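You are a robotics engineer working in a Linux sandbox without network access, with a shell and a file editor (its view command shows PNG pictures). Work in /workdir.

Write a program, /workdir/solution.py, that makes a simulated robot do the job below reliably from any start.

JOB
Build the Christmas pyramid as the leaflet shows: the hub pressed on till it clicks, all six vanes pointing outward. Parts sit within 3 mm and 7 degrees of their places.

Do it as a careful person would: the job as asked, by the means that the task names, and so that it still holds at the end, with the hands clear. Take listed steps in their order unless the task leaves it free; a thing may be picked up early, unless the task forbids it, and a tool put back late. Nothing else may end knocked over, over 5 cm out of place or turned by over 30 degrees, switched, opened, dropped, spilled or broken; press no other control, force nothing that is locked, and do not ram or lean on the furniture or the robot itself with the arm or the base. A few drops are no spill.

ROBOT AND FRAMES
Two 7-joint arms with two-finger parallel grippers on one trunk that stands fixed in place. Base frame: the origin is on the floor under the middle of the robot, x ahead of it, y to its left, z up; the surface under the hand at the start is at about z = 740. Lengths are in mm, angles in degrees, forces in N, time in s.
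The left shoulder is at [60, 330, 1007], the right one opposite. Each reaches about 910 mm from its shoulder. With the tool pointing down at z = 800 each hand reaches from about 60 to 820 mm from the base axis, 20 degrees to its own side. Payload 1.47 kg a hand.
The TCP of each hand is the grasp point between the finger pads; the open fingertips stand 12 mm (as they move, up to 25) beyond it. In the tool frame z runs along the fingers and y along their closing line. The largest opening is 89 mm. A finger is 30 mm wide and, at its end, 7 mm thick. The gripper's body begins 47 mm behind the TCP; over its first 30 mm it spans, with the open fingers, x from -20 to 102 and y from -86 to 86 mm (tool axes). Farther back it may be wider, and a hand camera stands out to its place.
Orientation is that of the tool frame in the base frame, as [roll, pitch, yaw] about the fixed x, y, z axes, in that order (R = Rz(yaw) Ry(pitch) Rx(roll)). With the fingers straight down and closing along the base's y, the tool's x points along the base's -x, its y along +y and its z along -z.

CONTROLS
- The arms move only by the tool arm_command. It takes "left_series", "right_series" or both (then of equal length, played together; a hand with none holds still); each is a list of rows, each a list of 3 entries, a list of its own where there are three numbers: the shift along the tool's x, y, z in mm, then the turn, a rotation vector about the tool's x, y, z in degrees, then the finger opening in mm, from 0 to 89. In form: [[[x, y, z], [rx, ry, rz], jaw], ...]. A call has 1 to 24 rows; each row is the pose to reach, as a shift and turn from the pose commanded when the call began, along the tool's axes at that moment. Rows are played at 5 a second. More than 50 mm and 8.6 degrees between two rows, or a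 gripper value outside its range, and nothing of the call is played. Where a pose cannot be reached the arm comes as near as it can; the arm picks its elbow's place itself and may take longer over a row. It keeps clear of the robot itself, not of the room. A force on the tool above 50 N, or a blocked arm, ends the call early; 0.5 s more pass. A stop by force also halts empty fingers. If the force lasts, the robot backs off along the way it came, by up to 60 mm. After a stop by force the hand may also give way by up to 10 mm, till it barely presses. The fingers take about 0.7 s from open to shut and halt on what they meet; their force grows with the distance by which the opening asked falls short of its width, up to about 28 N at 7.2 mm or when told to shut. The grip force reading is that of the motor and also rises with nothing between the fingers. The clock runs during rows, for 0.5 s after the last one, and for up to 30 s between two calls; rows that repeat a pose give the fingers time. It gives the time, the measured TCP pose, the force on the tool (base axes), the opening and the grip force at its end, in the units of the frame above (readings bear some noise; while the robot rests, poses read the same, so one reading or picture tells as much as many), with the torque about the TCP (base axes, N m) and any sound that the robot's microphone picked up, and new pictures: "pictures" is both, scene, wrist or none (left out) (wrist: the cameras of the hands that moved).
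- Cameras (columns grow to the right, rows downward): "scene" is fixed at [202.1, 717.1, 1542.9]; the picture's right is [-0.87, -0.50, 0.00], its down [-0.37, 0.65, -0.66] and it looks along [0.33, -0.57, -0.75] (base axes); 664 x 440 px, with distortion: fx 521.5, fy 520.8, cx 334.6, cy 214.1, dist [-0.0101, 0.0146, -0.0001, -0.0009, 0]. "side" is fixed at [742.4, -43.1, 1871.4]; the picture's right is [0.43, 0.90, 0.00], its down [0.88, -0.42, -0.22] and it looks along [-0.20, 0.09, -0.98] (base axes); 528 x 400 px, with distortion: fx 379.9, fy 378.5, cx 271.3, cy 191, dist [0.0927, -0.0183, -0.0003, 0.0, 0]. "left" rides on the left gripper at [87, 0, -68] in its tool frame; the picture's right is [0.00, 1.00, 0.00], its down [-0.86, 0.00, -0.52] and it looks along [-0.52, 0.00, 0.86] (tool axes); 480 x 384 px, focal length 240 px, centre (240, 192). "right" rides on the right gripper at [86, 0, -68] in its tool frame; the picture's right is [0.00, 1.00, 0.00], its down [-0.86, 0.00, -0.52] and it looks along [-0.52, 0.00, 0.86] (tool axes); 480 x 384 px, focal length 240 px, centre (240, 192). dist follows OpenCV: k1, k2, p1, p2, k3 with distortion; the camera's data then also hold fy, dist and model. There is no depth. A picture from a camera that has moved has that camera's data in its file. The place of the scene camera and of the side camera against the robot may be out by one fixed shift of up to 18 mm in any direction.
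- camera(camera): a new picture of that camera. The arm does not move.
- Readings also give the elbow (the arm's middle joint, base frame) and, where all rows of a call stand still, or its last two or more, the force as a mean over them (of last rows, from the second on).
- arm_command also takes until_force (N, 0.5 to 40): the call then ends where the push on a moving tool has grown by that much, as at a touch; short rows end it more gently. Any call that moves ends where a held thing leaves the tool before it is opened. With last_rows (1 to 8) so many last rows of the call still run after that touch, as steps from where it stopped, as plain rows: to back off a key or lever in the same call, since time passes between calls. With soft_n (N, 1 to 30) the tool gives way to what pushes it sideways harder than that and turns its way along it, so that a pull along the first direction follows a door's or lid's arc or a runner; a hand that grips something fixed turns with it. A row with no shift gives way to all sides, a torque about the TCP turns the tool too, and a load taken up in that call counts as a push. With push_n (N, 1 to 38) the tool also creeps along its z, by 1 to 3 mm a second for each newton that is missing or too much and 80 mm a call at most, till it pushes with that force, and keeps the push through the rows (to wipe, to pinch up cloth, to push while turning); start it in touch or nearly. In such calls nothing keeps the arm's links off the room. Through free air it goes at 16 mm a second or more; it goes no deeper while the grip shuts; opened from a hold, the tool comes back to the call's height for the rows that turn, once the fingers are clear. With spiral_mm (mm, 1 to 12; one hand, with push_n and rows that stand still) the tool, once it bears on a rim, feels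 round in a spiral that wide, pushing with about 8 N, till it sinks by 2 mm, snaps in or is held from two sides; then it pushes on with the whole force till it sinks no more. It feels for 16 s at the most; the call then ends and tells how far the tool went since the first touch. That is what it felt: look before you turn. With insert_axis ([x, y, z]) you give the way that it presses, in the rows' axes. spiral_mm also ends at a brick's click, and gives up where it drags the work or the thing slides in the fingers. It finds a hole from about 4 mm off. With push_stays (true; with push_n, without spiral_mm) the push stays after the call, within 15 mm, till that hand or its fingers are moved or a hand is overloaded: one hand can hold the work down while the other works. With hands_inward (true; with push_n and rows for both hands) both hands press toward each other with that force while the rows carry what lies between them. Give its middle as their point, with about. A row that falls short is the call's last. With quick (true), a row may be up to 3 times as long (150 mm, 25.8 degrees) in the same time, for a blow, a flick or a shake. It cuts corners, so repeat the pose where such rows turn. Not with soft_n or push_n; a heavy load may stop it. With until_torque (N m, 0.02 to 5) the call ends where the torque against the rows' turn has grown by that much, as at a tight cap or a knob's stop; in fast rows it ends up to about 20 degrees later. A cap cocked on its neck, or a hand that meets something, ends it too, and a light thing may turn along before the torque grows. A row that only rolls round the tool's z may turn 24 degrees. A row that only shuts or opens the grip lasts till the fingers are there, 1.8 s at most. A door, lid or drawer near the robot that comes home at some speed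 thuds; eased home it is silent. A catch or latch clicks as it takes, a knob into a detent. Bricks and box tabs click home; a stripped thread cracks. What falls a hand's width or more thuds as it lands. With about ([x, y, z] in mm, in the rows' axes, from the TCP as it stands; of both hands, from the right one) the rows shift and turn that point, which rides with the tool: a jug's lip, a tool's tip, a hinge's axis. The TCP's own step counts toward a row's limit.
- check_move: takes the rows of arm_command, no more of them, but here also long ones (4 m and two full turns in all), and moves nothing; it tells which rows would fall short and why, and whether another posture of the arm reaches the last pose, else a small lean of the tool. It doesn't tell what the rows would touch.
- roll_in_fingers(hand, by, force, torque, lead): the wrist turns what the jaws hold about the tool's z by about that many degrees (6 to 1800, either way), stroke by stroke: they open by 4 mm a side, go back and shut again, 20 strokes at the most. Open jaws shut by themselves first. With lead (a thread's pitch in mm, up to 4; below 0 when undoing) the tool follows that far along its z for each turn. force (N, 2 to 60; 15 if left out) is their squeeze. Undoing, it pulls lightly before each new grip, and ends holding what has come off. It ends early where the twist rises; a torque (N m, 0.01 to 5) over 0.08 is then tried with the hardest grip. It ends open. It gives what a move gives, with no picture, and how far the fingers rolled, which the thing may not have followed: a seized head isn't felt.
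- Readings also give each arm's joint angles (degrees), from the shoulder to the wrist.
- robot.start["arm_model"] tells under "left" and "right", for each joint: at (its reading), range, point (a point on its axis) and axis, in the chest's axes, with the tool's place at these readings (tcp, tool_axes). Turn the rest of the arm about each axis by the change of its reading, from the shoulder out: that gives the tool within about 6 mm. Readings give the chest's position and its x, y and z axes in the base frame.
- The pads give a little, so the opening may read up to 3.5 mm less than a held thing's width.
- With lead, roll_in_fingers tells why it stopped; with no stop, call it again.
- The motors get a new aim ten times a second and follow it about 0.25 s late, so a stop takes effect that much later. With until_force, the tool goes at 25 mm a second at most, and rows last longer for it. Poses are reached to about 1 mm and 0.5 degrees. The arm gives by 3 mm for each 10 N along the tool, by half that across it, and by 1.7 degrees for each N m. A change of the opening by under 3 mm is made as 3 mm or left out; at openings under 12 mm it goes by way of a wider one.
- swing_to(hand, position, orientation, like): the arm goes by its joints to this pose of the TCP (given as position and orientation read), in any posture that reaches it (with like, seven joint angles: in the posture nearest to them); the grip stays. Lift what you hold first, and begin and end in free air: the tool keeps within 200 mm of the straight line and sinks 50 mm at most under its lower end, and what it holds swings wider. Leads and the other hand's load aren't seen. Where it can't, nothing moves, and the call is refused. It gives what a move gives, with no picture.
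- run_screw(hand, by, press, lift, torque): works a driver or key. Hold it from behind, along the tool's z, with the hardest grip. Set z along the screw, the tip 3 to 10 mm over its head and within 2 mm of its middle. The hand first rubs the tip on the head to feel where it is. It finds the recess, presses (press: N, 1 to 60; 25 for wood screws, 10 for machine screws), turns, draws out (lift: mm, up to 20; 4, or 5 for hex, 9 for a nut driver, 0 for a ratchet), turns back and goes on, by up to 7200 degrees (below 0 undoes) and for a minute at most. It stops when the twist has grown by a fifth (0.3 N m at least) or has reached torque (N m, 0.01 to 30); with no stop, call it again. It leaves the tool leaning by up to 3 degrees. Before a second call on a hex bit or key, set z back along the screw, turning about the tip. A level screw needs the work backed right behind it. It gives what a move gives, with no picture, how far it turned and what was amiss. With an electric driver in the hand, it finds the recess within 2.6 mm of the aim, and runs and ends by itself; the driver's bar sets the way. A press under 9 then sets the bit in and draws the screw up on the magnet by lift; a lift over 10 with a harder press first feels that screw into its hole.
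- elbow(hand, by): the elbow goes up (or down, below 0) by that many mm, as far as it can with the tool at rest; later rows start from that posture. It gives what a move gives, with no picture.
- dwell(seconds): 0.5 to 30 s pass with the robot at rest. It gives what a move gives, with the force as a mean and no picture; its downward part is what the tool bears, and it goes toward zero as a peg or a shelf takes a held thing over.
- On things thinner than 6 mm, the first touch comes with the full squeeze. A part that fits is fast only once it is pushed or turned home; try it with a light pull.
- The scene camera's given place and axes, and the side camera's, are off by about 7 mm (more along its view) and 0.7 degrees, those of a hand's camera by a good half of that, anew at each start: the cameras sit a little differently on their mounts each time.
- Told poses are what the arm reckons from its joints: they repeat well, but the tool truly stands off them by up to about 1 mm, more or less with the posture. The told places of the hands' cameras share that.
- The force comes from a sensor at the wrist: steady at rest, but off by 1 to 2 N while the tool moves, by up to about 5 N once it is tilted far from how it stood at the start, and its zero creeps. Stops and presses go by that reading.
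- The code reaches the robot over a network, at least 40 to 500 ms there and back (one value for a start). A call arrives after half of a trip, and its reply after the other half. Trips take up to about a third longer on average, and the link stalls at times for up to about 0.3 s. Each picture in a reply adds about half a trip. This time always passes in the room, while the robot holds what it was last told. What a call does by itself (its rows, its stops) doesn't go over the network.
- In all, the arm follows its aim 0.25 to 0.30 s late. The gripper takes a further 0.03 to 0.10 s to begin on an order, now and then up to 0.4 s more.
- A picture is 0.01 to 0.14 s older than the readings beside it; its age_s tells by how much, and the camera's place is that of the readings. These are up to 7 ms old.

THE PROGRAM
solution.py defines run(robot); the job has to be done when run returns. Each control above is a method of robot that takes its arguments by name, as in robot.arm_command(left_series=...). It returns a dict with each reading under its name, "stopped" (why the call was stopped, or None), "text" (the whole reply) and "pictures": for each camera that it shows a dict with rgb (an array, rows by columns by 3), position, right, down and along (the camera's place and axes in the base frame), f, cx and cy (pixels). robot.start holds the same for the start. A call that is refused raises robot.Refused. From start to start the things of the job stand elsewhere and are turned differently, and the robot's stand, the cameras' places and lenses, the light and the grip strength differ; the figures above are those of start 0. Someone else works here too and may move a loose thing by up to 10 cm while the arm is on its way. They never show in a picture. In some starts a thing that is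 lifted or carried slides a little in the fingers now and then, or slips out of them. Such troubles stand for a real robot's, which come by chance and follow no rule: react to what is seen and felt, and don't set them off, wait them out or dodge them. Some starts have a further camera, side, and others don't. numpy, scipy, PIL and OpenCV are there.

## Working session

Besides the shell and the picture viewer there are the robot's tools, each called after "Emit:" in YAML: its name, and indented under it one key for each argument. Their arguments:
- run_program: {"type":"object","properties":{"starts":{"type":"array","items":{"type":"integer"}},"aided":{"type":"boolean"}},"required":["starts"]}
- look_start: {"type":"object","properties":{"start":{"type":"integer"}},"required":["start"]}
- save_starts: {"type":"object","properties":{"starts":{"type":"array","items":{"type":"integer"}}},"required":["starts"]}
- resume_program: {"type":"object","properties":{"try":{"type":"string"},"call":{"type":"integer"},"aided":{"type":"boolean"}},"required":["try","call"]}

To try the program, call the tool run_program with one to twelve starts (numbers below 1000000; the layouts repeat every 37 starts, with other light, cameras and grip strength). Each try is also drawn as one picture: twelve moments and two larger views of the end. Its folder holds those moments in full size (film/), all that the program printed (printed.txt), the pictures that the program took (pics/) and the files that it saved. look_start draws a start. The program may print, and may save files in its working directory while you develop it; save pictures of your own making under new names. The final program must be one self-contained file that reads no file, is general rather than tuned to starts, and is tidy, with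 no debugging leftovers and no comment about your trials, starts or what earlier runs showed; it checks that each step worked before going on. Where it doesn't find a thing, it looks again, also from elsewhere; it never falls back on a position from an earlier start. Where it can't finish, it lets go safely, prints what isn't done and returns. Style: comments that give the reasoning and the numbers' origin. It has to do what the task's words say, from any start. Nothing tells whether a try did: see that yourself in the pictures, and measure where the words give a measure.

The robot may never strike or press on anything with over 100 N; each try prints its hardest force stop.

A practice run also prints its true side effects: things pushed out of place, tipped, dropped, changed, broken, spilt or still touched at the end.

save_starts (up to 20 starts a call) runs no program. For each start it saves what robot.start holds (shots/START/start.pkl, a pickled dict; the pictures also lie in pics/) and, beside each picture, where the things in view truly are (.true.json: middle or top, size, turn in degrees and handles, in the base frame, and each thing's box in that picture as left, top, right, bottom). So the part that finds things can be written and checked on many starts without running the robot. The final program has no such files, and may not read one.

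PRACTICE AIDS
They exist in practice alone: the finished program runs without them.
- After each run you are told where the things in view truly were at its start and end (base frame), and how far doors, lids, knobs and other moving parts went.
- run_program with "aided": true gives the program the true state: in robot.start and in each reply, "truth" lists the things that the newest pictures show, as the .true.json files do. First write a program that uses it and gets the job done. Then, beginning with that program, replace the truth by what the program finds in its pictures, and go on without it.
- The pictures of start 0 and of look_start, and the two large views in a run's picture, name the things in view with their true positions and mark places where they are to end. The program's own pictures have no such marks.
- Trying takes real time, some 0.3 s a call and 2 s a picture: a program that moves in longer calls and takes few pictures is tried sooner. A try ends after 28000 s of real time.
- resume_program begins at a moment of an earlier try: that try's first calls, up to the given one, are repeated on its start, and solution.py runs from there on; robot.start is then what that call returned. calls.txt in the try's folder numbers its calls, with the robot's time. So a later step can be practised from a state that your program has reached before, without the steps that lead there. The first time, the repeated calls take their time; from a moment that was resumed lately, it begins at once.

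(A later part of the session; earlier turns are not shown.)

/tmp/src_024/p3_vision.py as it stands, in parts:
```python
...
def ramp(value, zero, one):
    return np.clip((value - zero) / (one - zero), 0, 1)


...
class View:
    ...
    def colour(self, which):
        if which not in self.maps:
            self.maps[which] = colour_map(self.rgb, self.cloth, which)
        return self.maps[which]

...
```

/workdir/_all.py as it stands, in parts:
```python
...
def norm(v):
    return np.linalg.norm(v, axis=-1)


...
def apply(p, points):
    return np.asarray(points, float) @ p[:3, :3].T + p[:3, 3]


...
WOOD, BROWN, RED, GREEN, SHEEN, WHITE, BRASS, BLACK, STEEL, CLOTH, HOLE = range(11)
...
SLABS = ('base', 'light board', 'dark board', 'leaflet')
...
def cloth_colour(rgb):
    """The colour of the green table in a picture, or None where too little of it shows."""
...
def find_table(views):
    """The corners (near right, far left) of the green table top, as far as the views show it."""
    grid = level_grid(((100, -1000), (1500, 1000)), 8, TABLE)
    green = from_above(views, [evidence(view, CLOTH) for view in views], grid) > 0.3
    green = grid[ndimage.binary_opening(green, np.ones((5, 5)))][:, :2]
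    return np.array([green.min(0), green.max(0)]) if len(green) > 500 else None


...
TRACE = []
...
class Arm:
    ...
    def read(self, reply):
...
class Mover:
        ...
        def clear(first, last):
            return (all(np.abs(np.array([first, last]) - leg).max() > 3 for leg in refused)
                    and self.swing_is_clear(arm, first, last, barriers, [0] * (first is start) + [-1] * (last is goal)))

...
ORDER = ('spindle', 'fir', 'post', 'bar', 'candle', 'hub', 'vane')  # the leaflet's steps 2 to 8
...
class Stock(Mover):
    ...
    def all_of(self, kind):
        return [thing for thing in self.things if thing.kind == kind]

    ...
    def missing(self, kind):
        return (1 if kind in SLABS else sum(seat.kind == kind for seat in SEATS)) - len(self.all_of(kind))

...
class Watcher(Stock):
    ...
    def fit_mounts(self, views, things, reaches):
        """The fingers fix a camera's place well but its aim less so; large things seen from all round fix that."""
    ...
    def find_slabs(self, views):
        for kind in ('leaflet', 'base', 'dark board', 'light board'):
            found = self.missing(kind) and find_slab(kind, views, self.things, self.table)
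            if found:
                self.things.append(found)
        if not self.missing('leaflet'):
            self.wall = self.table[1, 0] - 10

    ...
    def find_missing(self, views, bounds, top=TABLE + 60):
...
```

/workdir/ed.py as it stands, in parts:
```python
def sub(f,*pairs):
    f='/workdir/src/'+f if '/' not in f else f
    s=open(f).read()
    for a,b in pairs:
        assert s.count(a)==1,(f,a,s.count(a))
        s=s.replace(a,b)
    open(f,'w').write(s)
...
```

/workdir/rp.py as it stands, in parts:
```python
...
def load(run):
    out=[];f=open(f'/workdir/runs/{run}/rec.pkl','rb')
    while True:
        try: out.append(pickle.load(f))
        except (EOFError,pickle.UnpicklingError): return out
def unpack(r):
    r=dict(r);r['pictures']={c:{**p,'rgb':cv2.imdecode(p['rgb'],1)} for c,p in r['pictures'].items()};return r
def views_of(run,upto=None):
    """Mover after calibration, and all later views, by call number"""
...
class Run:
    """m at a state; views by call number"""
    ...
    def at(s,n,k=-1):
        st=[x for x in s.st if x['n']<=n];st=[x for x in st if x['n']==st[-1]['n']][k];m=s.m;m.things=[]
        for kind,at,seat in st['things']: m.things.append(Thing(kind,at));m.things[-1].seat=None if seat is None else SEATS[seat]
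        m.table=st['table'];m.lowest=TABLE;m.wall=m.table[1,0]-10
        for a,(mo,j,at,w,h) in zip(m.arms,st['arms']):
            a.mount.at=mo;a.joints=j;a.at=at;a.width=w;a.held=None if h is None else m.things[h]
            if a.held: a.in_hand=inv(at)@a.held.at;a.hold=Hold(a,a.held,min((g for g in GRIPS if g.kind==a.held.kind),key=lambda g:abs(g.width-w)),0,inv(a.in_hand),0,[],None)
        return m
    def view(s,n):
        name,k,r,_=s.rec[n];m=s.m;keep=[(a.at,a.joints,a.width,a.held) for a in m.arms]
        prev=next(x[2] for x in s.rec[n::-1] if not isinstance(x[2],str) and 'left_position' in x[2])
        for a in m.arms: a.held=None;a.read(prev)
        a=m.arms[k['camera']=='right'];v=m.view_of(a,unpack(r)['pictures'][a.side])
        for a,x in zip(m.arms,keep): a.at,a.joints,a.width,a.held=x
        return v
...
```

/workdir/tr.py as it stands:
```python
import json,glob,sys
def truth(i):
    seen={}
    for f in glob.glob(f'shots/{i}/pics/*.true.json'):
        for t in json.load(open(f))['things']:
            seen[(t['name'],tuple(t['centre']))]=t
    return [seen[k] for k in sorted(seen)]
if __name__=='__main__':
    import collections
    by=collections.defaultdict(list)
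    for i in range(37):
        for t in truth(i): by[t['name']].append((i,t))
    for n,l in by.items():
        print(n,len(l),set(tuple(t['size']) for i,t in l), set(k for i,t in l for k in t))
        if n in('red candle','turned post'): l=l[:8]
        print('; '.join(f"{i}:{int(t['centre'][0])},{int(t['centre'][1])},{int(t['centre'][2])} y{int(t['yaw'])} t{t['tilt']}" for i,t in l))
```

View /workdir/v/a.png

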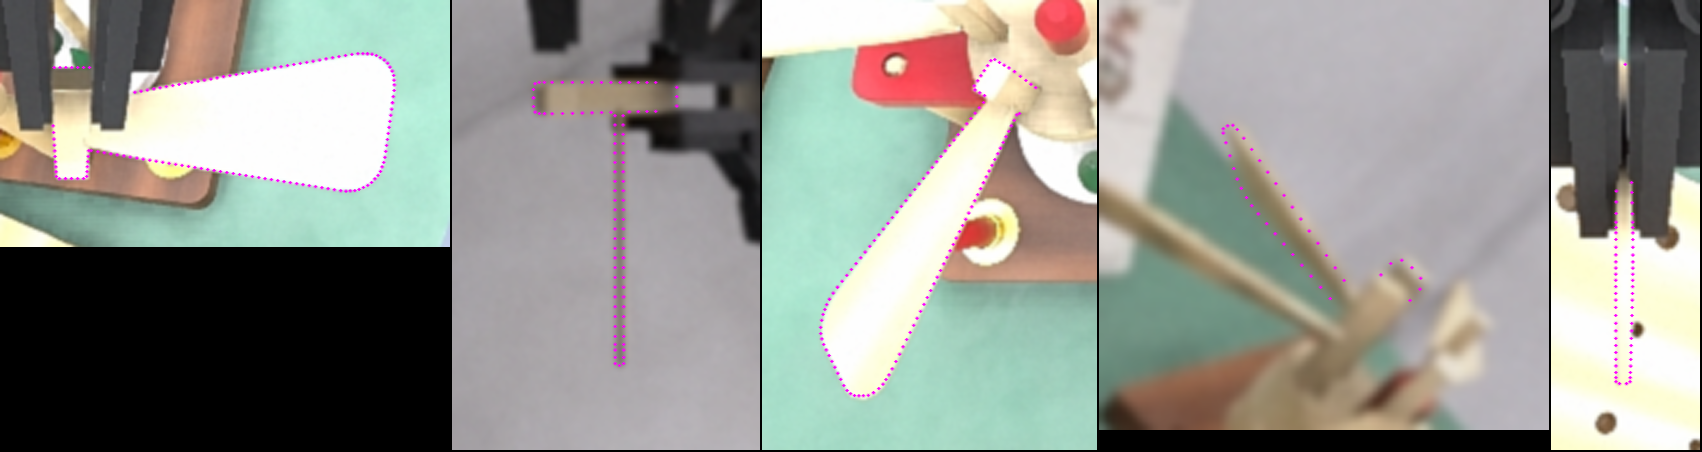

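```bash
cd /workdir; cat > q21.py <<'E'
from rp import *
out={}
for r in sorted(os.listdir('runs')):
    try: first=pickle.load(open(f'runs/{r}/rec.pkl','rb'))
    except Exception: continue
    st=unpack(first[2])
    for c in ('left','right'):
        if c in st['pictures']:
            col=cloth_colour(st['pictures'][c]['rgb'])
            out[(r.split('_')[1],c[0])]=(r,col)
L=sorted([(v[1][1],k,v[0],v[1]) for k,v in out.items() if v[1] is not None],key=lambda x:x[0])
print(len(out),len(L),np.percentile([x[0] for x in L],[5,25,50,75,95]))
for x in L[:4]+L[-8:]: print(x[2],x[1][1],x[3])
E
OMP_NUM_THREADS=1 python q21.py; cat t4.py
```

```text
192 192 [135.55 150.   162.5  174.   192.35]
021_start85 r [ 89. 119. 101.]
021_start87 r [ 98. 122. 102.]
007_start59 l [105. 126. 102.]
023_start101 l [108. 128. 103.]
024_start114 r [149. 194. 175.]
017_start30 r [146. 195. 182.]
023_start100 r [156. 195. 172.]
007_start60 r [163. 196. 172.]
022_start74 r [157. 196. 178.]
006_start38 r [147. 197. 180.]
024_start122 r [158. 199. 173.]
024_start119 r [174. 229. 208.]
from rp import *
K={'pyramid base':'base','platter spindle':'spindle','little fir':'fir','turned post':'post','red bridge bar':'bar','red candle':'candle','wooden vane':'vane'}
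ims=[]
for run in sorted(glob.glob('runs/'+sys.argv[1]+'*'))[int(sys.argv[2]):int(sys.argv[3])]:
    run=run[5:];i=int(run[9:])%37;m,vs=views_of(run);vs=list(vs.values())[:10];t0=time.time();TRACE.clear()
    m.table=find_table(vs);m.find_slabs(vs);m.fit_mounts(vs,m.things[1:],(6,4,3,2,2));m.find_missing(vs,m.table)
    print(run,'%.0fs'%(time.time()-t0),{k:m.missing(k) for k in (*SLABS,*ORDER) if m.missing(k)},end=' ')
    for k in K.values():
        tr=[t for t in truth(i) if K[t['name']]==k];f=m.all_of(k)
        def c(t): return apply(t.at,(36.7,0,24) if k=='vane' else (0,0,36) if k=='candle' else (0,0,20) if k=='base' else t.shape.middle)
        o=[]
        for u in tr:
            if f: t=min(f,key=lambda t:norm(c(t)-u['centre']));o.append('%.1f'%norm(c(t)-u['centre'])+('/T%d'%(t.tilt-u['tilt']) if abs(t.tilt-u['tilt'])>4 else ''))
        print(k,*o,end=' | ')
    print('hub tilt',[round(t.tilt) for t in m.all_of('hub')],np.round([x[1] for x in TRACE if len(x)==2],2))
    pickle.dump(dict(things=[(t.kind,t.at) for t in m.things],table=m.table),open(f'worlds/{i}.pkl','wb'))
```

```bash
cd /workdir && ls && wc -l src/*.py && cat mk.sh && grep -n "def colour_map" -A45 src/p3_vision.py
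```

```text
__pycache__
_all.py
a.py
a2.py
cal.py
cal2.py
calib.pkl
calib2.pkl
calib3.pkl
data.py
dev.py
e1.py
e10.py
e11.py
e12.py
e13.py
e14.py
e2.py
e3.py
e4.py
e5.py
e6.py
e7.py
e8.py
e9.py
ed.py
fake.py
fing.py
fuzz.py
kin0.py
lg.sh
lib0.py
mk.sh
mont.py
od.py
ov.sh
pics
q1.py
q10.py
q11.py
q12.py
q13.py
q14.py
q15.py
q16.py
q17.py
q18.py
q19.py
q2.py
q20.py
q21.py
q3.py
q4.py
q5.py
q6.py
q7.py
q8.py
q9.py
raw.py
rec.py
rect.py
redo.py
rp.py
runs
shots
smoke.py
solution.py
src
start0
sw.py
t1.py
t2.py
t3.py
t4.py
t5.py
t6.py
top.py
tr.py
tune.py
v
worlds
x_drop.py
x_meet.py
x_orbit.py
x_survey.py
x_swing.py
    21 src/p0_head.py
   214 src/p1_geometry.py
   121 src/p2_models.py
   301 src/p3_vision.py
   290 src/p3b_search.py
   223 src/p4_arm.py
   314 src/p5_motion.py
   436 src/p6_stock.py
   579 src/p7_plan.py
   726 src/p8_skills.py
  3225 total
#!/bin/bash
# usage: mk.sh [extra.py ...]  -> solution.py with the recorder
cd /workdir; cat src/p*.py "$@" rec.py > solution.py; python -m py_compile solution.py
279:def colour_map(rgb, cloth, which):
280-    """How well each pixel fits one of the kit's colours, from 0 to 255.
281-
282-    Colours are taken as logarithmic ratios to the table's, which removes a camera's cast and gain.
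283-    The bounds lie halfway between the ranges that the kit's colours take in light and in shade.
284-    """
285-    r, light, b = np.moveaxis(np.log((rgb + 6) / (cloth + 6).astype(np.float32)), 2, 0)
286-    red, blue = r - light, b - light
287-    darkwood = ramp(blue + 1.15 * red, .40, .47)
288-    factors = {
289-        WOOD: lambda: (ramp(red, .14, .24), 1 - darkwood, ramp(blue, .04, -.01), ramp(blue, -.44, -.34), ramp(light, -.85, -.6)),
290-        BROWN: lambda: (ramp(red, .3, .42), ramp(red + .8 * blue, .72, .62), ramp(blue, -.42, -.32),
291-                        np.maximum(darkwood, ramp(light, -.6, -.8))),
292-        RED: lambda: (ramp(red + .8 * blue, .6, .8),),
293-        GREEN: lambda: (ramp(red - .2 * ramp(light, -.7, -1.1), -.07, -.18),),
294-        SHEEN: lambda: (ramp(red, .22, .13), ramp(light, -.15, -.35)),
295-        WHITE: lambda: (ramp(red, .12, .18), ramp(red, .42, .35), ramp(blue, -.02, .03), ramp(blue, .23, .18), ramp(light, -.6, -.3)),
296-        BRASS: lambda: (ramp(blue, -.26, -.42), ramp(red, .1, .2)),
297-        BLACK: lambda: (ramp(light, -.7, -1.0), ramp(red, .0, .12)),
298-        CLOTH: lambda: (ramp(np.abs(red), .14, .07), ramp(np.abs(blue), .14, .07)),
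299-    }
300-    return (255 * np.prod(factors[which](), 0)).astype(np.uint8)
301-
```

```bash
cd /workdir && sed -n 1,278p src/p3_vision.py
```

```text
# ---------------------------------------------------------------------------------------------
# Pictures
# ---------------------------------------------------------------------------------------------

# How far from a model's outline edges are sought, round by round, in pixels.
WIDE, COARSE, FINE = (24, 16, 10, 6, 3, 2), (14, 9, 5, 3, 2), (5, 3, 2, 2)


def ramp(value, zero, one):
    return np.clip((value - zero) / (one - zero), 0, 1)


def sample(image, uv, border=cv2.BORDER_REPLICATE):
    """The image between its pixels. A pixel's middle is at its index plus a half."""
    flat = (uv.reshape(-1, uv.shape[-2], 2) - 0.5).astype(np.float32)
    out = cv2.remap(image, flat, None, cv2.INTER_LINEAR, borderMode=border)
    return out.reshape(uv.shape[:-1] + image.shape[2:])


class View:
    """One picture, its camera's pose, and the grippers that may hide things in it."""

    def __init__(self, picture, tool, mount, screens, cloth):
        self.rgb = cv2.GaussianBlur(picture['rgb'].astype(np.float32), (0, 0), 0.6)
        self.size = np.array(self.rgb.shape[1::-1])
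        self.f, self.centre = picture['f'], np.array([picture['cx'], picture['cy']])
        self.tool, self.mount, self.screens, self.cloth = tool, mount, screens, cloth
        self.maps = {}
        self.earlier = False  # whether the part in the fingers has been moved since

    @property
    def camera(self):
        return self.tool @ self.mount.at

    @property
    def eye(self):
        return self.camera[:3, 3]

    def project(self, points):
        camera = self.camera
        local = (points - camera[:3, 3]) @ camera[:3, :3]
        depth = np.maximum(local[..., 2], 5.0)
        return local[..., :2] / depth[..., None] * self.f + self.centre, depth

    def rays(self, uv):
        flat = (np.asarray(uv, float) - self.centre) / self.f
        return np.concatenate([flat, np.ones_like(flat[..., :1])], -1) @ self.camera[:3, :3].T

    def at_height(self, uv, z):
        rays = self.rays(uv)
        return self.eye + rays * (z - self.eye[2]) / np.minimum(rays[..., 2:], -1e-3)

    def shows(self, uv, border=4):
        return ((uv > border) & (uv < self.size - border)).all(-1)

    def may_show(self, shape, at):
        """Whether any of the ball round a shape lies within the picture's half diagonal of 52 degrees."""
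        local = apply(inv(self.camera) @ at, shape.middle)
        return angle(local, Z) < 52 + np.degrees(np.arcsin(min(shape.radius / norm(local), 1)))

    def colour(self, which):
        if which not in self.maps:
            self.maps[which] = colour_map(self.rgb, self.cloth, which)
        return self.maps[which]

    def mask(self, pieces, grow=0):
        """Which pixels the convex pieces cover, each given by its corners in the base frame."""
        covered = np.zeros(self.size[::-1], np.uint8)
        for corners in pieces:
            uv, depth = self.project(corners)
            if depth.max() > 10:
                cv2.fillConvexPoly(covered, cv2.convexHull((uv * 4 - 2).astype(np.int32)), 1, shift=2)
        return cv2.dilate(covered, np.ones((2 * grow + 1,) * 2, np.uint8)) > 0

    @cached_property
    def screened(self):
        """Which pixels the robot hides. The gripper's own housing fills the last 22 rows."""
        out = self.mask([apply(at, corners) for shape, at in self.screens for corners in shape.corners], 3)
        out[-22:] = True
        return out


def hidden(eye, points, screens):
    """Which of the points lie behind one of the (shape, pose) screens."""
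    out = np.zeros(len(points), bool)
    if not len(points):
        return out
    rays = points - eye
    for shape, at in screens:
        to_middle = apply(at, shape.middle) - eye
        along = np.clip(rays @ to_middle / (rays ** 2).sum(1), 0, 1)
        near = ~out & (norm(rays * along[:, None] - to_middle) < shape.radius)
        if near.any():
            back = inv(at)
            out[near] = (shape.entries(apply(back, eye), apply(back, points[near])) < 1).any(1)
    return out


def outline(view, shape, at, screens, spacing):
    """Samples of the shape's visible outline and hole rims, about `spacing` pixels apart.

    Gives their places on the shape, their outward normals in the picture, the colour inside of
    each, and the share of a full step that each stands for.
    """
    eye = apply(inv(at), view.eye)
    front = shape.planes[:, :3] @ eye + shape.planes[:, 3] > 0
    rim = front[shape.face_a] != front[shape.face_b]
    a, b, piece = shape.edge_a[rim], shape.edge_b[rim], shape.piece[rim]
    inner, colour = shape.centres[piece], shape.colours[piece]
    for hole in shape.holes:
        middle = hole.mean(0)
        if unit(np.cross(hole[0] - middle, hole[1] - middle)) @ unit(eye - middle) > 0.25:
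            a, b = np.vstack([a, hole]), np.vstack([b, np.roll(hole, 1, 0)])
            inner = np.vstack([inner, np.tile(middle, (len(hole), 1))])
            colour = np.r_[colour, np.full(len(hole), HOLE)]
            piece = np.r_[piece, np.full(len(hole), -1)]
    # A hole's rim is short but sharp, and it is what the parts go into, so it gets more samples.
    steps = norm(view.project(apply(at, a))[0] - view.project(apply(at, b))[0]) / spacing
    steps = np.minimum(steps * np.where(colour == HOLE, 2.5, 1), 200)
    count = np.ceil(steps).astype(int)
    edge = np.repeat(np.arange(len(a)), count)
    share = (np.arange(len(edge)) - np.repeat(np.cumsum(count) - count, count) + 0.5) / count[edge]
    points = a[edge] + share[:, None] * (b - a)[edge]
    outward = unit(np.cross(a - eye, b - eye))
    outward = (outward * np.sign(((a - inner) * outward).sum(1))[:, None])[edge]
    colour, piece, weight = colour[edge], piece[edge], steps[edge] / count[edge]
    uv, depth = view.project(apply(at, points))
    pixel = outward * (depth / view.f)[:, None]
    # No edge shows where a piece is hidden by another, or passes before one of its own colour.
    entries = shape.entries(eye, points + 0.7 * pixel)
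    entries[piece[:, None] == np.arange(entries.shape[1])] = np.inf
    alike = shape.colours == colour[:, None]
    seen = view.shows(uv) & (depth > 20) & ~((entries < 0.995) | (alike & np.isfinite(entries))).any(1)
    # An edge needs some free pixels on both sides, but the surface that a part stands on is no screen.
    beside = points + 3 * pixel
    for spots, hiders in ((points - 2 * pixel, [*view.screens, *screens]), (beside, view.screens),
                          (beside + 7 * unit(eye - points), screens)):
        seen[seen] = ~hidden(view.eye, apply(at, spots[seen]), hiders)
    normal = unit(outward @ at[:3, :3].T @ view.camera[:3, :2])
    return points[seen], normal[seen], colour[seen], weight[seen]


def find_edges(view, uv, normal, colour, reach):
    """Looks along each normal for steps of colour that fit the part; gives the best three."""
    offsets = np.arange(-reach - 2, reach + 2.01, 0.5)
    line = uv[:, None] + offsets[:, None] * normal[:, None]
    across = (normal[:, ::-1] * [1, -1])[:, None] * np.where(colour == HOLE, 0.5, 1.0)[:, None, None]
    rgb = sum(sample(view.rgb, line + side * across) for side in (-1, 0, 1)) / 3
    step = rgb[:, 2:] - rgb[:, :-2]
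    size = norm(step)[:, 2:-2]
    level = norm(rgb)[:, 4:-4] + 40
    match = np.zeros(line.shape[:2])
    for which in np.unique(colour):
        if which not in (HOLE, STEEL):
            match[colour == which] = sample(view.colour(which), line[colour == which]) / 255
    inside, outside = match[:, :-8], match[:, 8:]
    fits = (0.1 + 0.9 * inside) * (1 - 0.6 * outside)
    brighter = step.sum(2)[:, 3:-3] > 0
    fits[colour == HOLE] = brighter[colour == HOLE]
    fits[colour == BLACK] *= brighter[colour == BLACK]
    fits[colour == STEEL] = 0.6
    if GREEN in colour:
        # The firs' paint mirrors a bright ground, so that toward their outline they are merely dark.
        green = colour == GREEN
        fits[green] = np.maximum(fits[green], 0.6 * brighter[green] * sample(view.colour(SHEEN), line[green])[:, :-8] / 255)
    before, here, after = size[:, :-2], size[:, 1:-1], size[:, 2:]
    contrast = here / level
    worth = fits * ramp(contrast, 0.015, 0.07) * (1 + contrast) * ((here >= before) & (here > after))
    peak = offsets[4:-4] + 0.25 * (before - after) / np.minimum(before - 2 * here + after, -1e-6)
    best = np.argsort(-worth, 1)[:, :3]
    return np.take_along_axis(peak, best, 1), np.take_along_axis(worth, best, 1)


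class Body:
    """A shape whose pose is to be measured, with how far off its guessed pose may be.

    `doubt` is along and about the axes of `joint` (mm, degrees), a pose in the body's own frame.
    """

    def __init__(self, shape, at, doubt, joint=None):
        self.shape, self.at = shape, at.copy()
        self.joint = pose(shape.middle) if joint is None else joint
        self.guess, self.doubt = at.copy(), np.asarray(doubt, float)
        self.support, self.length = 0.0, 0.0

    def strayed(self):
        move = inv(self.guess @ self.joint) @ self.at @ self.joint
        return np.r_[move[:3, 3], rotvec(move)]

    def nudge(self, step):
        self.at = squared(self.at @ self.joint @ pose(step[:3]) @ turn(step[3:]) @ inv(self.joint))

    def rates(self, points, directions):
        """How far points move along directions (both in the body's frame) for each unit of a nudge."""
        directions = directions @ self.joint[:3, :3]
        return np.c_[directions, np.radians(np.cross(apply(inv(self.joint), points), directions))]

    def shape_in(self, view):
        return self.shape

    def unsure(self, point):
        """The largest standard error of a point of the body."""
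        lever = self.rates(np.tile(point, (3, 1)), np.eye(3))
        return np.sqrt(np.linalg.eigvalsh(lever @ self.covariance @ lever.T)[-1])


def fit(views, bodies, screens=(), reaches=(8, 5, 3, 2), slack=0.05, spacing=4.0, mounts=()):
    """Moves the bodies till their outlines lie on the edges in the views.

    Each round looks for edges within a shorter reach (pixels) and solves a robust least squares
    problem. Every view after the first may shift by about `slack` mm, since two arms, or two
    postures of one, do not reckon quite alike. Leaves in each body the share of its outline that
    lies on edges (support), that outline's length in pixels, and its pose's covariance.
    `mounts` are bodies that stand for the hand cameras, if their places are to be measured too.
    """
    free = [*bodies, *mounts]
    first_shift = 6 * len(free)
    doubt = np.concatenate([body.doubt for body in free] + [np.repeat(np.r_[0.01, np.broadcast_to(slack, len(views))[1:]], 3)])
    shifts = np.zeros((len(views), 3))
    for reach in reaches:
        found = []
        for (v, view), (k, body) in itertools.product(enumerate(views), enumerate(bodies)):
            moved = pose(shifts[v])
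            at = moved @ body.at
            if not body.shape_in(view) or not view.may_show(body.shape, at):
                continue
            others = [(other.shape, moved @ other.at) for other in bodies if other is not body and other.shape_in(view)]
            points, normal, colour, weight = outline(view, body.shape_in(view), at, [*screens, *others], spacing)
            if not len(points):
                continue
            uv, depth = view.project(apply(at, points))
            # Pixels along the normal for each mm that the point moves, in the camera's axes.
            pull = np.c_[normal * view.f, -(normal * (uv - view.centre)).sum(1)] / depth[:, None]
            row = np.zeros((len(points), len(doubt)))
            row[:, 6 * k:6 * k + 6] = body.rates(points, pull @ view.camera[:3, :3].T @ at[:3, :3])
            row[:, first_shift + 3 * v:first_shift + 3 * v + 3] = pull @ view.camera[:3, :3].T
            if view.mount in mounts:
                m = 6 * free.index(view.mount)
                row[:, m:m + 6] = -view.mount.rates(apply(inv(view.camera) @ at, points), pull)
            found.append((row, *find_edges(view, uv, normal, colour, reach), weight, np.full(len(points), k)))
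        if not found:
            for body in bodies:
                body.support, body.length, body.covariance = 0.0, 0.0, np.diag(body.doubt ** 2)
            return bodies
        row, place, worth, weight, owner = map(np.concatenate, zip(*found))
        strayed = np.concatenate([body.strayed() for body in free] + [shifts.ravel()])
        step, every = np.zeros(len(doubt)), np.arange(len(row))
        for width in reach * np.array([0.8, 0.55, 0.4, 0.3, 0.25]):
            miss = place - (row @ step)[:, None]
            trust = worth / (1 + (miss / width) ** 2) ** 2
            best = trust.argmax(1)
            # Neighbouring samples err alike, so each counts as if it were good to 0.7 px only.
            weighted = row.T * (weight * np.minimum(trust[every, best], 1) / 0.7 ** 2)
            information = weighted @ row + np.diag(doubt ** -2.0)
            step = np.linalg.solve(information, weighted @ place[every, best] - strayed / doubt ** 2)
        for k, body in enumerate(free):
            body.nudge(step[6 * k:6 * k + 6])
        shifts += step[first_shift:].reshape(-1, 3)
    on_edge = (ramp(worth, 0.08, 0.3) * ramp(np.abs(place - (row @ step)[:, None]), 1.4, 0.7)).max(1)
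    covariance = np.linalg.inv(information)
    for k, body in enumerate(free):
        mine = weight * (owner == k)
        body.length = mine.sum() * spacing
        body.support = (mine * on_edge).sum() / max(mine.sum(), 1e-6)
        body.covariance = covariance[6 * k:6 * k + 6, 6 * k:6 * k + 6]
    return bodies


def cloth_colour(rgb):
    """The colour of the green table in a picture, or None where too little of it shows."""
    r, g, b = np.moveaxis(rgb[::3, ::3].astype(float) + 1, 2, 0)
    green = (g > 1.12 * r) & (g < 1.9 * r) & (g > 1.02 * b) & (g > 70)
    if green.mean() < 0.03:
        return None
    lit = green & (g >= np.percentile(g[green], 40))
    return np.array([np.median(channel[lit]) for channel in (r, g, b)])
```

```bash
cd /workdir && cat rp.py ed.py; cat t4.py; ls runs | tail -30
```

```text
from dev import *
from tr import truth
def load(run):
    out=[];f=open(f'/workdir/runs/{run}/rec.pkl','rb')
    while True:
        try: out.append(pickle.load(f))
        except (EOFError,pickle.UnpicklingError): return out
def unpack(r):
    r=dict(r);r['pictures']={c:{**p,'rgb':cv2.imdecode(p['rgb'],1)} for c,p in r['pictures'].items()};return r
def views_of(run,upto=None):
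    """Mover after calibration, and all later views, by call number"""
    rec=load(run);rb=Replay(rec);m=Watcher(rb);vs={-k-1:v for k,v in enumerate(m.calibrate())}
    for n,(name,k,r,_) in enumerate(rec):
        if n<=rb.n or isinstance(r,str) or (upto and n not in upto and name=='camera'): continue
        if name=='camera': a=m.arms[k['camera']=='right'];vs[n]=m.view_of(a,unpack(r)['pictures'][a.side])
        elif 'left_position' in r:
            for a in m.arms: a.read(r)
    return m,vs
class End(BaseException): pass
class Replay:
    class Refused(Exception): pass
    def __init__(s,rec,stop=None): s.rec=rec;s.start=unpack(rec[0][2]);s.n=0;s.stop=stop or len(rec)
    def __getattr__(s,name):
        def call(**k):
            s.n+=1
            if s.n>=s.stop: raise End()
            n,kk,r,_=s.rec[s.n]
            if n!=name: raise End(f'diverged at {s.n}: {n} vs {name}')
            if isinstance(r,str): raise s.Refused(r)
            return unpack(r)
        return call
def states(run):
    out=[];f=open(f'/workdir/runs/{run}/states.pkl','rb')
    while True:
        try: out.append(pickle.load(f))
        except (EOFError,pickle.UnpicklingError): return out
class Run:
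    """m at a state; views by call number"""
    def __init__(s,run):
        from fake import Fake
        s.rec=load(run);s.st=states(run);s.m=Builder(Fake(unpack(s.rec[0][2])));s.at(s.st[0]['n'])
    def at(s,n,k=-1):
        st=[x for x in s.st if x['n']<=n];st=[x for x in st if x['n']==st[-1]['n']][k];m=s.m;m.things=[]
        for kind,at,seat in st['things']: m.things.append(Thing(kind,at));m.things[-1].seat=None if seat is None else SEATS[seat]
        m.table=st['table'];m.lowest=TABLE;m.wall=m.table[1,0]-10
        for a,(mo,j,at,w,h) in zip(m.arms,st['arms']):
            a.mount.at=mo;a.joints=j;a.at=at;a.width=w;a.held=None if h is None else m.things[h]
            if a.held: a.in_hand=inv(at)@a.held.at;a.hold=Hold(a,a.held,min((g for g in GRIPS if g.kind==a.held.kind),key=lambda g:abs(g.width-w)),0,inv(a.in_hand),0,[],None)
        return m
    def view(s,n):
        name,k,r,_=s.rec[n];m=s.m;keep=[(a.at,a.joints,a.width,a.held) for a in m.arms]
        prev=next(x[2] for x in s.rec[n::-1] if not isinstance(x[2],str) and 'left_position' in x[2])
        for a in m.arms: a.held=None;a.read(prev)
        a=m.arms[k['camera']=='right'];v=m.view_of(a,unpack(r)['pictures'][a.side])
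        for a,x in zip(m.arms,keep): a.at,a.joints,a.width,a.held=x
        return v
    def last(s,n):
        """the pictures just before call n (inclusive)"""
        out=[]
        while s.rec[n][0] in('camera','dwell'): out=[n]*(s.rec[n][0]=='camera')+out;n-=1
        return out
    def show(s,ns,kinds=None,size=300,pad=25):
        ims=[];labels=[]
        for n in ns:
            m=s.at(n);T=[a.held for a in m.arms if a.held] if kinds is None else [t for t in m.things if t.kind in kinds]
            for c in s.last(n):
                v=s.view(c);ims.append(draw(v,[(t.shape,t.at) for t in T],screens_of(m.things,*T),size=size,pad=pad));labels.append(c)
        return ims,labels



def frames(run,stop=None):
    """replays with the present code; returns locals of each frame at the first exception"""
    rb=Replay(load(run),stop);rb.t=0;m=Builder(rb)
    try: m.build()
    except BaseException as e:
        print(repr(e));tb=e.__traceback__;out={}
        while tb: out[tb.tb_frame.f_code.co_name]=dict(tb.tb_frame.f_locals);tb=tb.tb_next
        return m,out
def sub(f,*pairs):
    f='/workdir/src/'+f if '/' not in f else f
    s=open(f).read()
    for a,b in pairs:
        assert s.count(a)==1,(f,a,s.count(a))
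        s=s.replace(a,b)
    open(f,'w').write(s)
def span(f,a,b,new):
    """replaces from the start of a to the start of b (or the end)"""
    f='/workdir/src/'+f;s=open(f).read();assert s.count(a)==1,(a,s.count(a));i=s.index(a);j=s.index(b,i+1) if b else len(s)
    open(f,'w').write(s[:i]+new+s[j:])
from rp import *
K={'pyramid base':'base','platter spindle':'spindle','little fir':'fir','turned post':'post','red bridge bar':'bar','red candle':'candle','wooden vane':'vane'}
ims=[]
for run in sorted(glob.glob('runs/'+sys.argv[1]+'*'))[int(sys.argv[2]):int(sys.argv[3])]:
    run=run[5:];i=int(run[9:])%37;m,vs=views_of(run);vs=list(vs.values())[:10];t0=time.time();TRACE.clear()
    m.table=find_table(vs);m.find_slabs(vs);m.fit_mounts(vs,m.things[1:],(6,4,3,2,2));m.find_missing(vs,m.table)
    print(run,'%.0fs'%(time.time()-t0),{k:m.missing(k) for k in (*SLABS,*ORDER) if m.missing(k)},end=' ')
    for k in K.values():
        tr=[t for t in truth(i) if K[t['name']]==k];f=m.all_of(k)
        def c(t): return apply(t.at,(36.7,0,24) if k=='vane' else (0,0,36) if k=='candle' else (0,0,20) if k=='base' else t.shape.middle)
        o=[]
        for u in tr:
            if f: t=min(f,key=lambda t:norm(c(t)-u['centre']));o.append('%.1f'%norm(c(t)-u['centre'])+('/T%d'%(t.tilt-u['tilt']) if abs(t.tilt-u['tilt'])>4 else ''))
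        print(k,*o,end=' | ')
    print('hub tilt',[round(t.tilt) for t in m.all_of('hub')],np.round([x[1] for x in TRACE if len(x)==2],2))
    pickle.dump(dict(things=[(t.kind,t.at) for t in m.things],table=m.table),open(f'worlds/{i}.pkl','wb'))
022_start91
022_start93
022_start94
022_start95
022_start97
022_start98
023_start100
023_start101
023_start102
023_start103
023_start104
023_start105
023_start106
023_start107
023_start108
023_start109
023_start110
023_start111
024_start112
024_start113
024_start114
024_start115
024_start116
024_start117
024_start118
024_start119
024_start120
024_start121
024_start122
024_start123
```

```bash
cd /workdir && export OMP_NUM_THREADS=1 OPENBLAS_NUM_THREADS=1 && cat dev.py | head -60 && python - <<'E'
from ed import *
sub('p3_vision.py',("""    return (255 * np.prod(factors[which](), 0)).astype(np.uint8)
""","""    match = np.prod(factors[which](), 0)
    if which == WOOD:  # The palest of the colours is the one that a glaring picture clips to white.
        match = np.maximum(match, ramp(rgb[..., :2].min(2), 244, 252))
    return (255 * match).astype(np.uint8)
"""))
E
cat > q22.py <<'E'
from rp import *
R=Run('024_start119')
ims=[]
for n in (3,5,957,991,1093):
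    while R.rec[n][0]!='camera': n+=1
    R.at(max(n,R.st[0]['n']));v=R.view(n)
    ims+= [np.clip(v.rgb,0,255).astype(np.uint8), np.repeat(v.colour(WOOD)[...,None],3,2)]
    print(n,v.cloth)
rows=[np.hstack(ims[i:i+4]) for i in (2,6)]
cv2.imwrite('v/a.png',cv2.resize(np.vstack(rows),None,fx=.75,fy=.75)[...,::-1])
E
python q22.py
```

```text
import glob,os,sys,pickle,time
exec(compile(''.join(open(f).read() for f in sorted(glob.glob('/workdir/src/p*.py'))),'/workdir/_all.py','exec'))
open('/workdir/_all.py','w').write(''.join(open(f).read() for f in sorted(glob.glob('/workdir/src/p*.py'))))
np.set_printoptions(precision=2,suppress=True,linewidth=200)
def told(p):
    C=np.c_[p['right'],p['down'],p['along']];u,_,v=np.linalg.svd(C);return pose(p['position'],u@v)
def draw(view,items,screens=(),sc=3,crop=True,pad=25,size=None):
    P=[]
    for shape,at in items:
        pts,n,c,w=outline(view,shape,at,[*screens,*[i for i in items if i[1] is not at]],3)
        if len(pts): P.append(view.project(apply(at,pts))[0])
    P=np.vstack(P) if P else np.array([[240,192.]])
    lo=np.maximum(P.min(0)-pad,0).astype(int);hi=np.minimum(P.max(0)+pad,view.size).astype(int)
    if not crop: lo,hi=np.array([0,0]),view.size
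    if size: sc=min(6,size/max(hi-lo))
    im=cv2.resize(view.rgb[lo[1]:hi[1],lo[0]:hi[0],::-1].astype(np.uint8),None,fx=sc,fy=sc,interpolation=cv2.INTER_CUBIC)
    for u in (P-lo)*sc: cv2.circle(im,tuple(np.round((u-.5)*16).astype(int)),16 if sc>1.5 else 8,(255,0,255),-1,cv2.LINE_AA,4)
    return im[::-1,::-1].copy()
def sheet(ims,out='/workdir/v/a.png',width=1900,labels=None):
    rows=[[]];w=0
    for k,i in enumerate(ims):
        if labels: i=i.copy();cv2.putText(i,str(labels[k]),(2,12),0,.45,(0,0,0),3);cv2.putText(i,str(labels[k]),(2,12),0,.45,(0,255,255),1)
        if w+i.shape[1]>width and rows[-1]: rows.append([]);w=0
        rows[-1].append(i);w+=i.shape[1]+2
    R=[]
    for r in rows:
        h=max(i.shape[0] for i in r);R.append(np.hstack([cv2.copyMakeBorder(i,0,h-i.shape[0]+2,0,2,0) for i in r]))
    w=max(r.shape[1] for r in R)
    cv2.imwrite(out,np.vstack([cv2.copyMakeBorder(r,0,0,0,w-r.shape[1],0) for r in R]))
def log(*a):
    if VERBOSE: print(*a)
VERBOSE=[]
def show(p): return ''
_time=time
def _sh(h): return f"{h.arm.side[0]}w{h.grip.width:.0f}l{h.lean}t{angle(h.end.tool[:3,2],-Z):.0f}({h.weakness:.1f},{h.cost:.1f})"
3 [167. 222. 201.]
5 [129. 165. 149.]
957 [180. 240. 217.]
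991 [173. 228. 207.]
1093 [167. 220. 200.]
```

View /workdir/v/a.png

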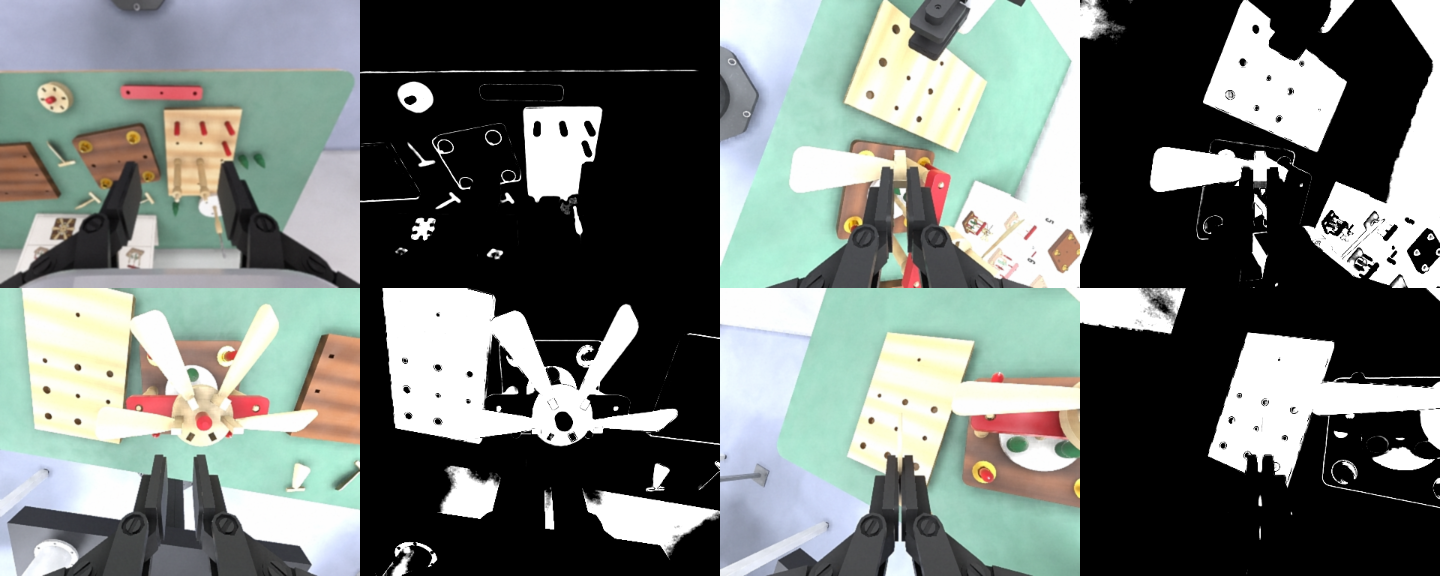

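```bash
cd /workdir && export OMP_NUM_THREADS=1 OPENBLAS_NUM_THREADS=1 && cat > q22.py <<'E'
from rp import *
R=Run('024_start119')
for n,pts in ((957,[(130,225),(160,222),(200,220),(450,200),(380,320),(230,60)]),(991,[(200,60),(350,60),(150,180),(400,175),(255,100),(395,255),(130,290),(400,300)]),(1093,[(350,145),(400,140),(200,200),(400,215),(50,30)])):
    while R.rec[n][0]!='camera': n+=1
    R.at(max(n,R.st[0]['n']));v=R.view(n)
    print(n,v.cloth,[tuple(v.rgb[y,x].round().astype(int).tolist()) for x,y in pts])
E
python q22.py
```

```text
957 [180. 240. 217.] [(255, 254, 254), (254, 254, 255), (255, 255, 242), (255, 255, 255), (255, 255, 254), (255, 255, 224)]
991 [173. 228. 207.] [(255, 255, 254), (254, 254, 254), (255, 255, 241), (255, 255, 255), (150, 120, 109), (255, 255, 250), (255, 255, 255), (254, 254, 254)]
1093 [167. 220. 200.] [(254, 254, 237), (255, 255, 236), (255, 255, 240), (73, 129, 91), (255, 255, 255)]
```

```bash
cd /workdir && export OMP_NUM_THREADS=1 OPENBLAS_NUM_THREADS=1 && cat > q23.py <<'E'
import rp
from rp import *
import dev
K={'pyramid base':'base','platter spindle':'spindle','little fir':'fir','turned post':'post','red bridge bar':'bar','red candle':'candle','wooden vane':'vane'}
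fix=int(sys.argv[4]);target=float(sys.argv[5])
cm=dev.colour_map
if not fix:
    src=open('src/p3_vision.py').read();src=src[src.index('def colour_map'):].replace('if which == WOOD:','if False:');exec(src,dev.__dict__)
un=rp.unpack
for run in sorted(glob.glob('runs/'+sys.argv[1]+'*'))[int(sys.argv[2]):int(sys.argv[3])]:
    run=run[5:];i=int(run[9:])%37;gain={}
    def unpack(r):
        r=un(r)
        for c,p in r['pictures'].items():
            if c in('left','right') and target:
                if c not in gain:
                    k=cloth_colour(p['rgb']);gain[c]=1 if k is None else max(1,target/k[1])
                p['rgb']=np.clip(p['rgb']*gain[c],0,255).astype(np.uint8)
        return r
    rp.unpack=unpack
    m,vs=views_of(run);vs=list(vs.values())[:10];t0=time.time();TRACE.clear()
    m.table=find_table(vs);m.find_slabs(vs);m.fit_mounts(vs,m.things[1:],(6,4,3,2,2));m.find_missing(vs,m.table)
    print(run,'%.0fs'%(time.time()-t0),[int(v.cloth[1]) for v in vs[:2]],{k:m.missing(k) for k in (*SLABS,*ORDER) if m.missing(k)},end=' ')
    for k in K.values():
        tr=[t for t in truth(i) if K[t['name']]==k];f=m.all_of(k)
        def c(t): return apply(t.at,(36.7,0,24) if k=='vane' else (0,0,36) if k=='candle' else (0,0,20) if k=='base' else t.shape.middle)
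        o=[]
        for u in tr:
            if f: t=min(f,key=lambda t:norm(c(t)-u['centre']));o.append(norm(c(t)-u['centre']))
        print(k,'%.1f'%max(o,default=-1),end=' | ')
    print(flush=True)
E
(timeout 560 python q23.py 024 4 10 0 220 > v/o0.txt 2>&1 &) ; timeout 560 python q23.py 024 4 10 1 220 > v/o1.txt 2>&1; sleep 5; cat v/o0.txt; echo; cat v/o1.txt
```

```text
024_start116 26s [222, 201] {'vane': 3} base 0.1 | spindle 1.8 | fir 0.8 | post 0.7 | bar 0.9 | candle 0.8 | vane 121.6 | 
024_start117 32s [204, 214] {'vane': 2} base 0.5 | spindle 1.0 | fir 1.3 | post 0.4 | bar 0.6 | candle 0.6 | vane 1.0 | 
024_start118 29s [216, 241] {'vane': 2} base 0.3 | spindle 3.1 | fir 2.7 | post 0.5 | bar 1.1 | candle 1.6 | vane 142.2 | 
024_start119 34s [244, 229] {'hub': 1, 'vane': 4} base 0.8 | spindle 1.8 | fir 1.8 | post 1.1 | bar 1.6 | candle 2.2 | vane 290.6 | 
024_start120 27s [249, 242] {'hub': 1, 'vane': 4} base 0.3 | spindle 2.4 | fir 0.7 | post 0.9 | bar 0.6 | candle 2.1 | vane 442.3 | 

024_start116 22s [222, 201] {'vane': 3} base 0.1 | spindle 1.8 | fir 0.9 | post 0.7 | bar 1.0 | candle 0.7 | vane 129.8 | 
024_start117 20s [204, 214] {'vane': 1} base 0.5 | spindle 1.0 | fir 1.3 | post 0.4 | bar 0.6 | candle 0.6 | vane 1.4 | 
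024_start118 27s [216, 241] {'vane': 2} base 0.3 | spindle 3.3 | fir 2.7 | post 0.6 | bar 1.1 | candle 1.4 | vane 140.6 | 
024_start119 29s [244, 229] {'vane': 6} base 0.7 | spindle 1.7 | fir 1.8 | post 1.0 | bar 1.6 | candle 2.2 | vane -1.0 | 
024_start120 25s [249, 242] {'vane': 4} base 0.3 | spindle 2.7 | fir 0.7 | post 1.3 | bar 0.6 | candle 2.0 | vane 206.0 | 
024_start121 18s [215, 238] {'vane': 2} base 0.7 | spindle 2.4 | fir 0.6 | post 0.7 | bar 0.7 | candle 0.7 | vane 250.4 | 
```

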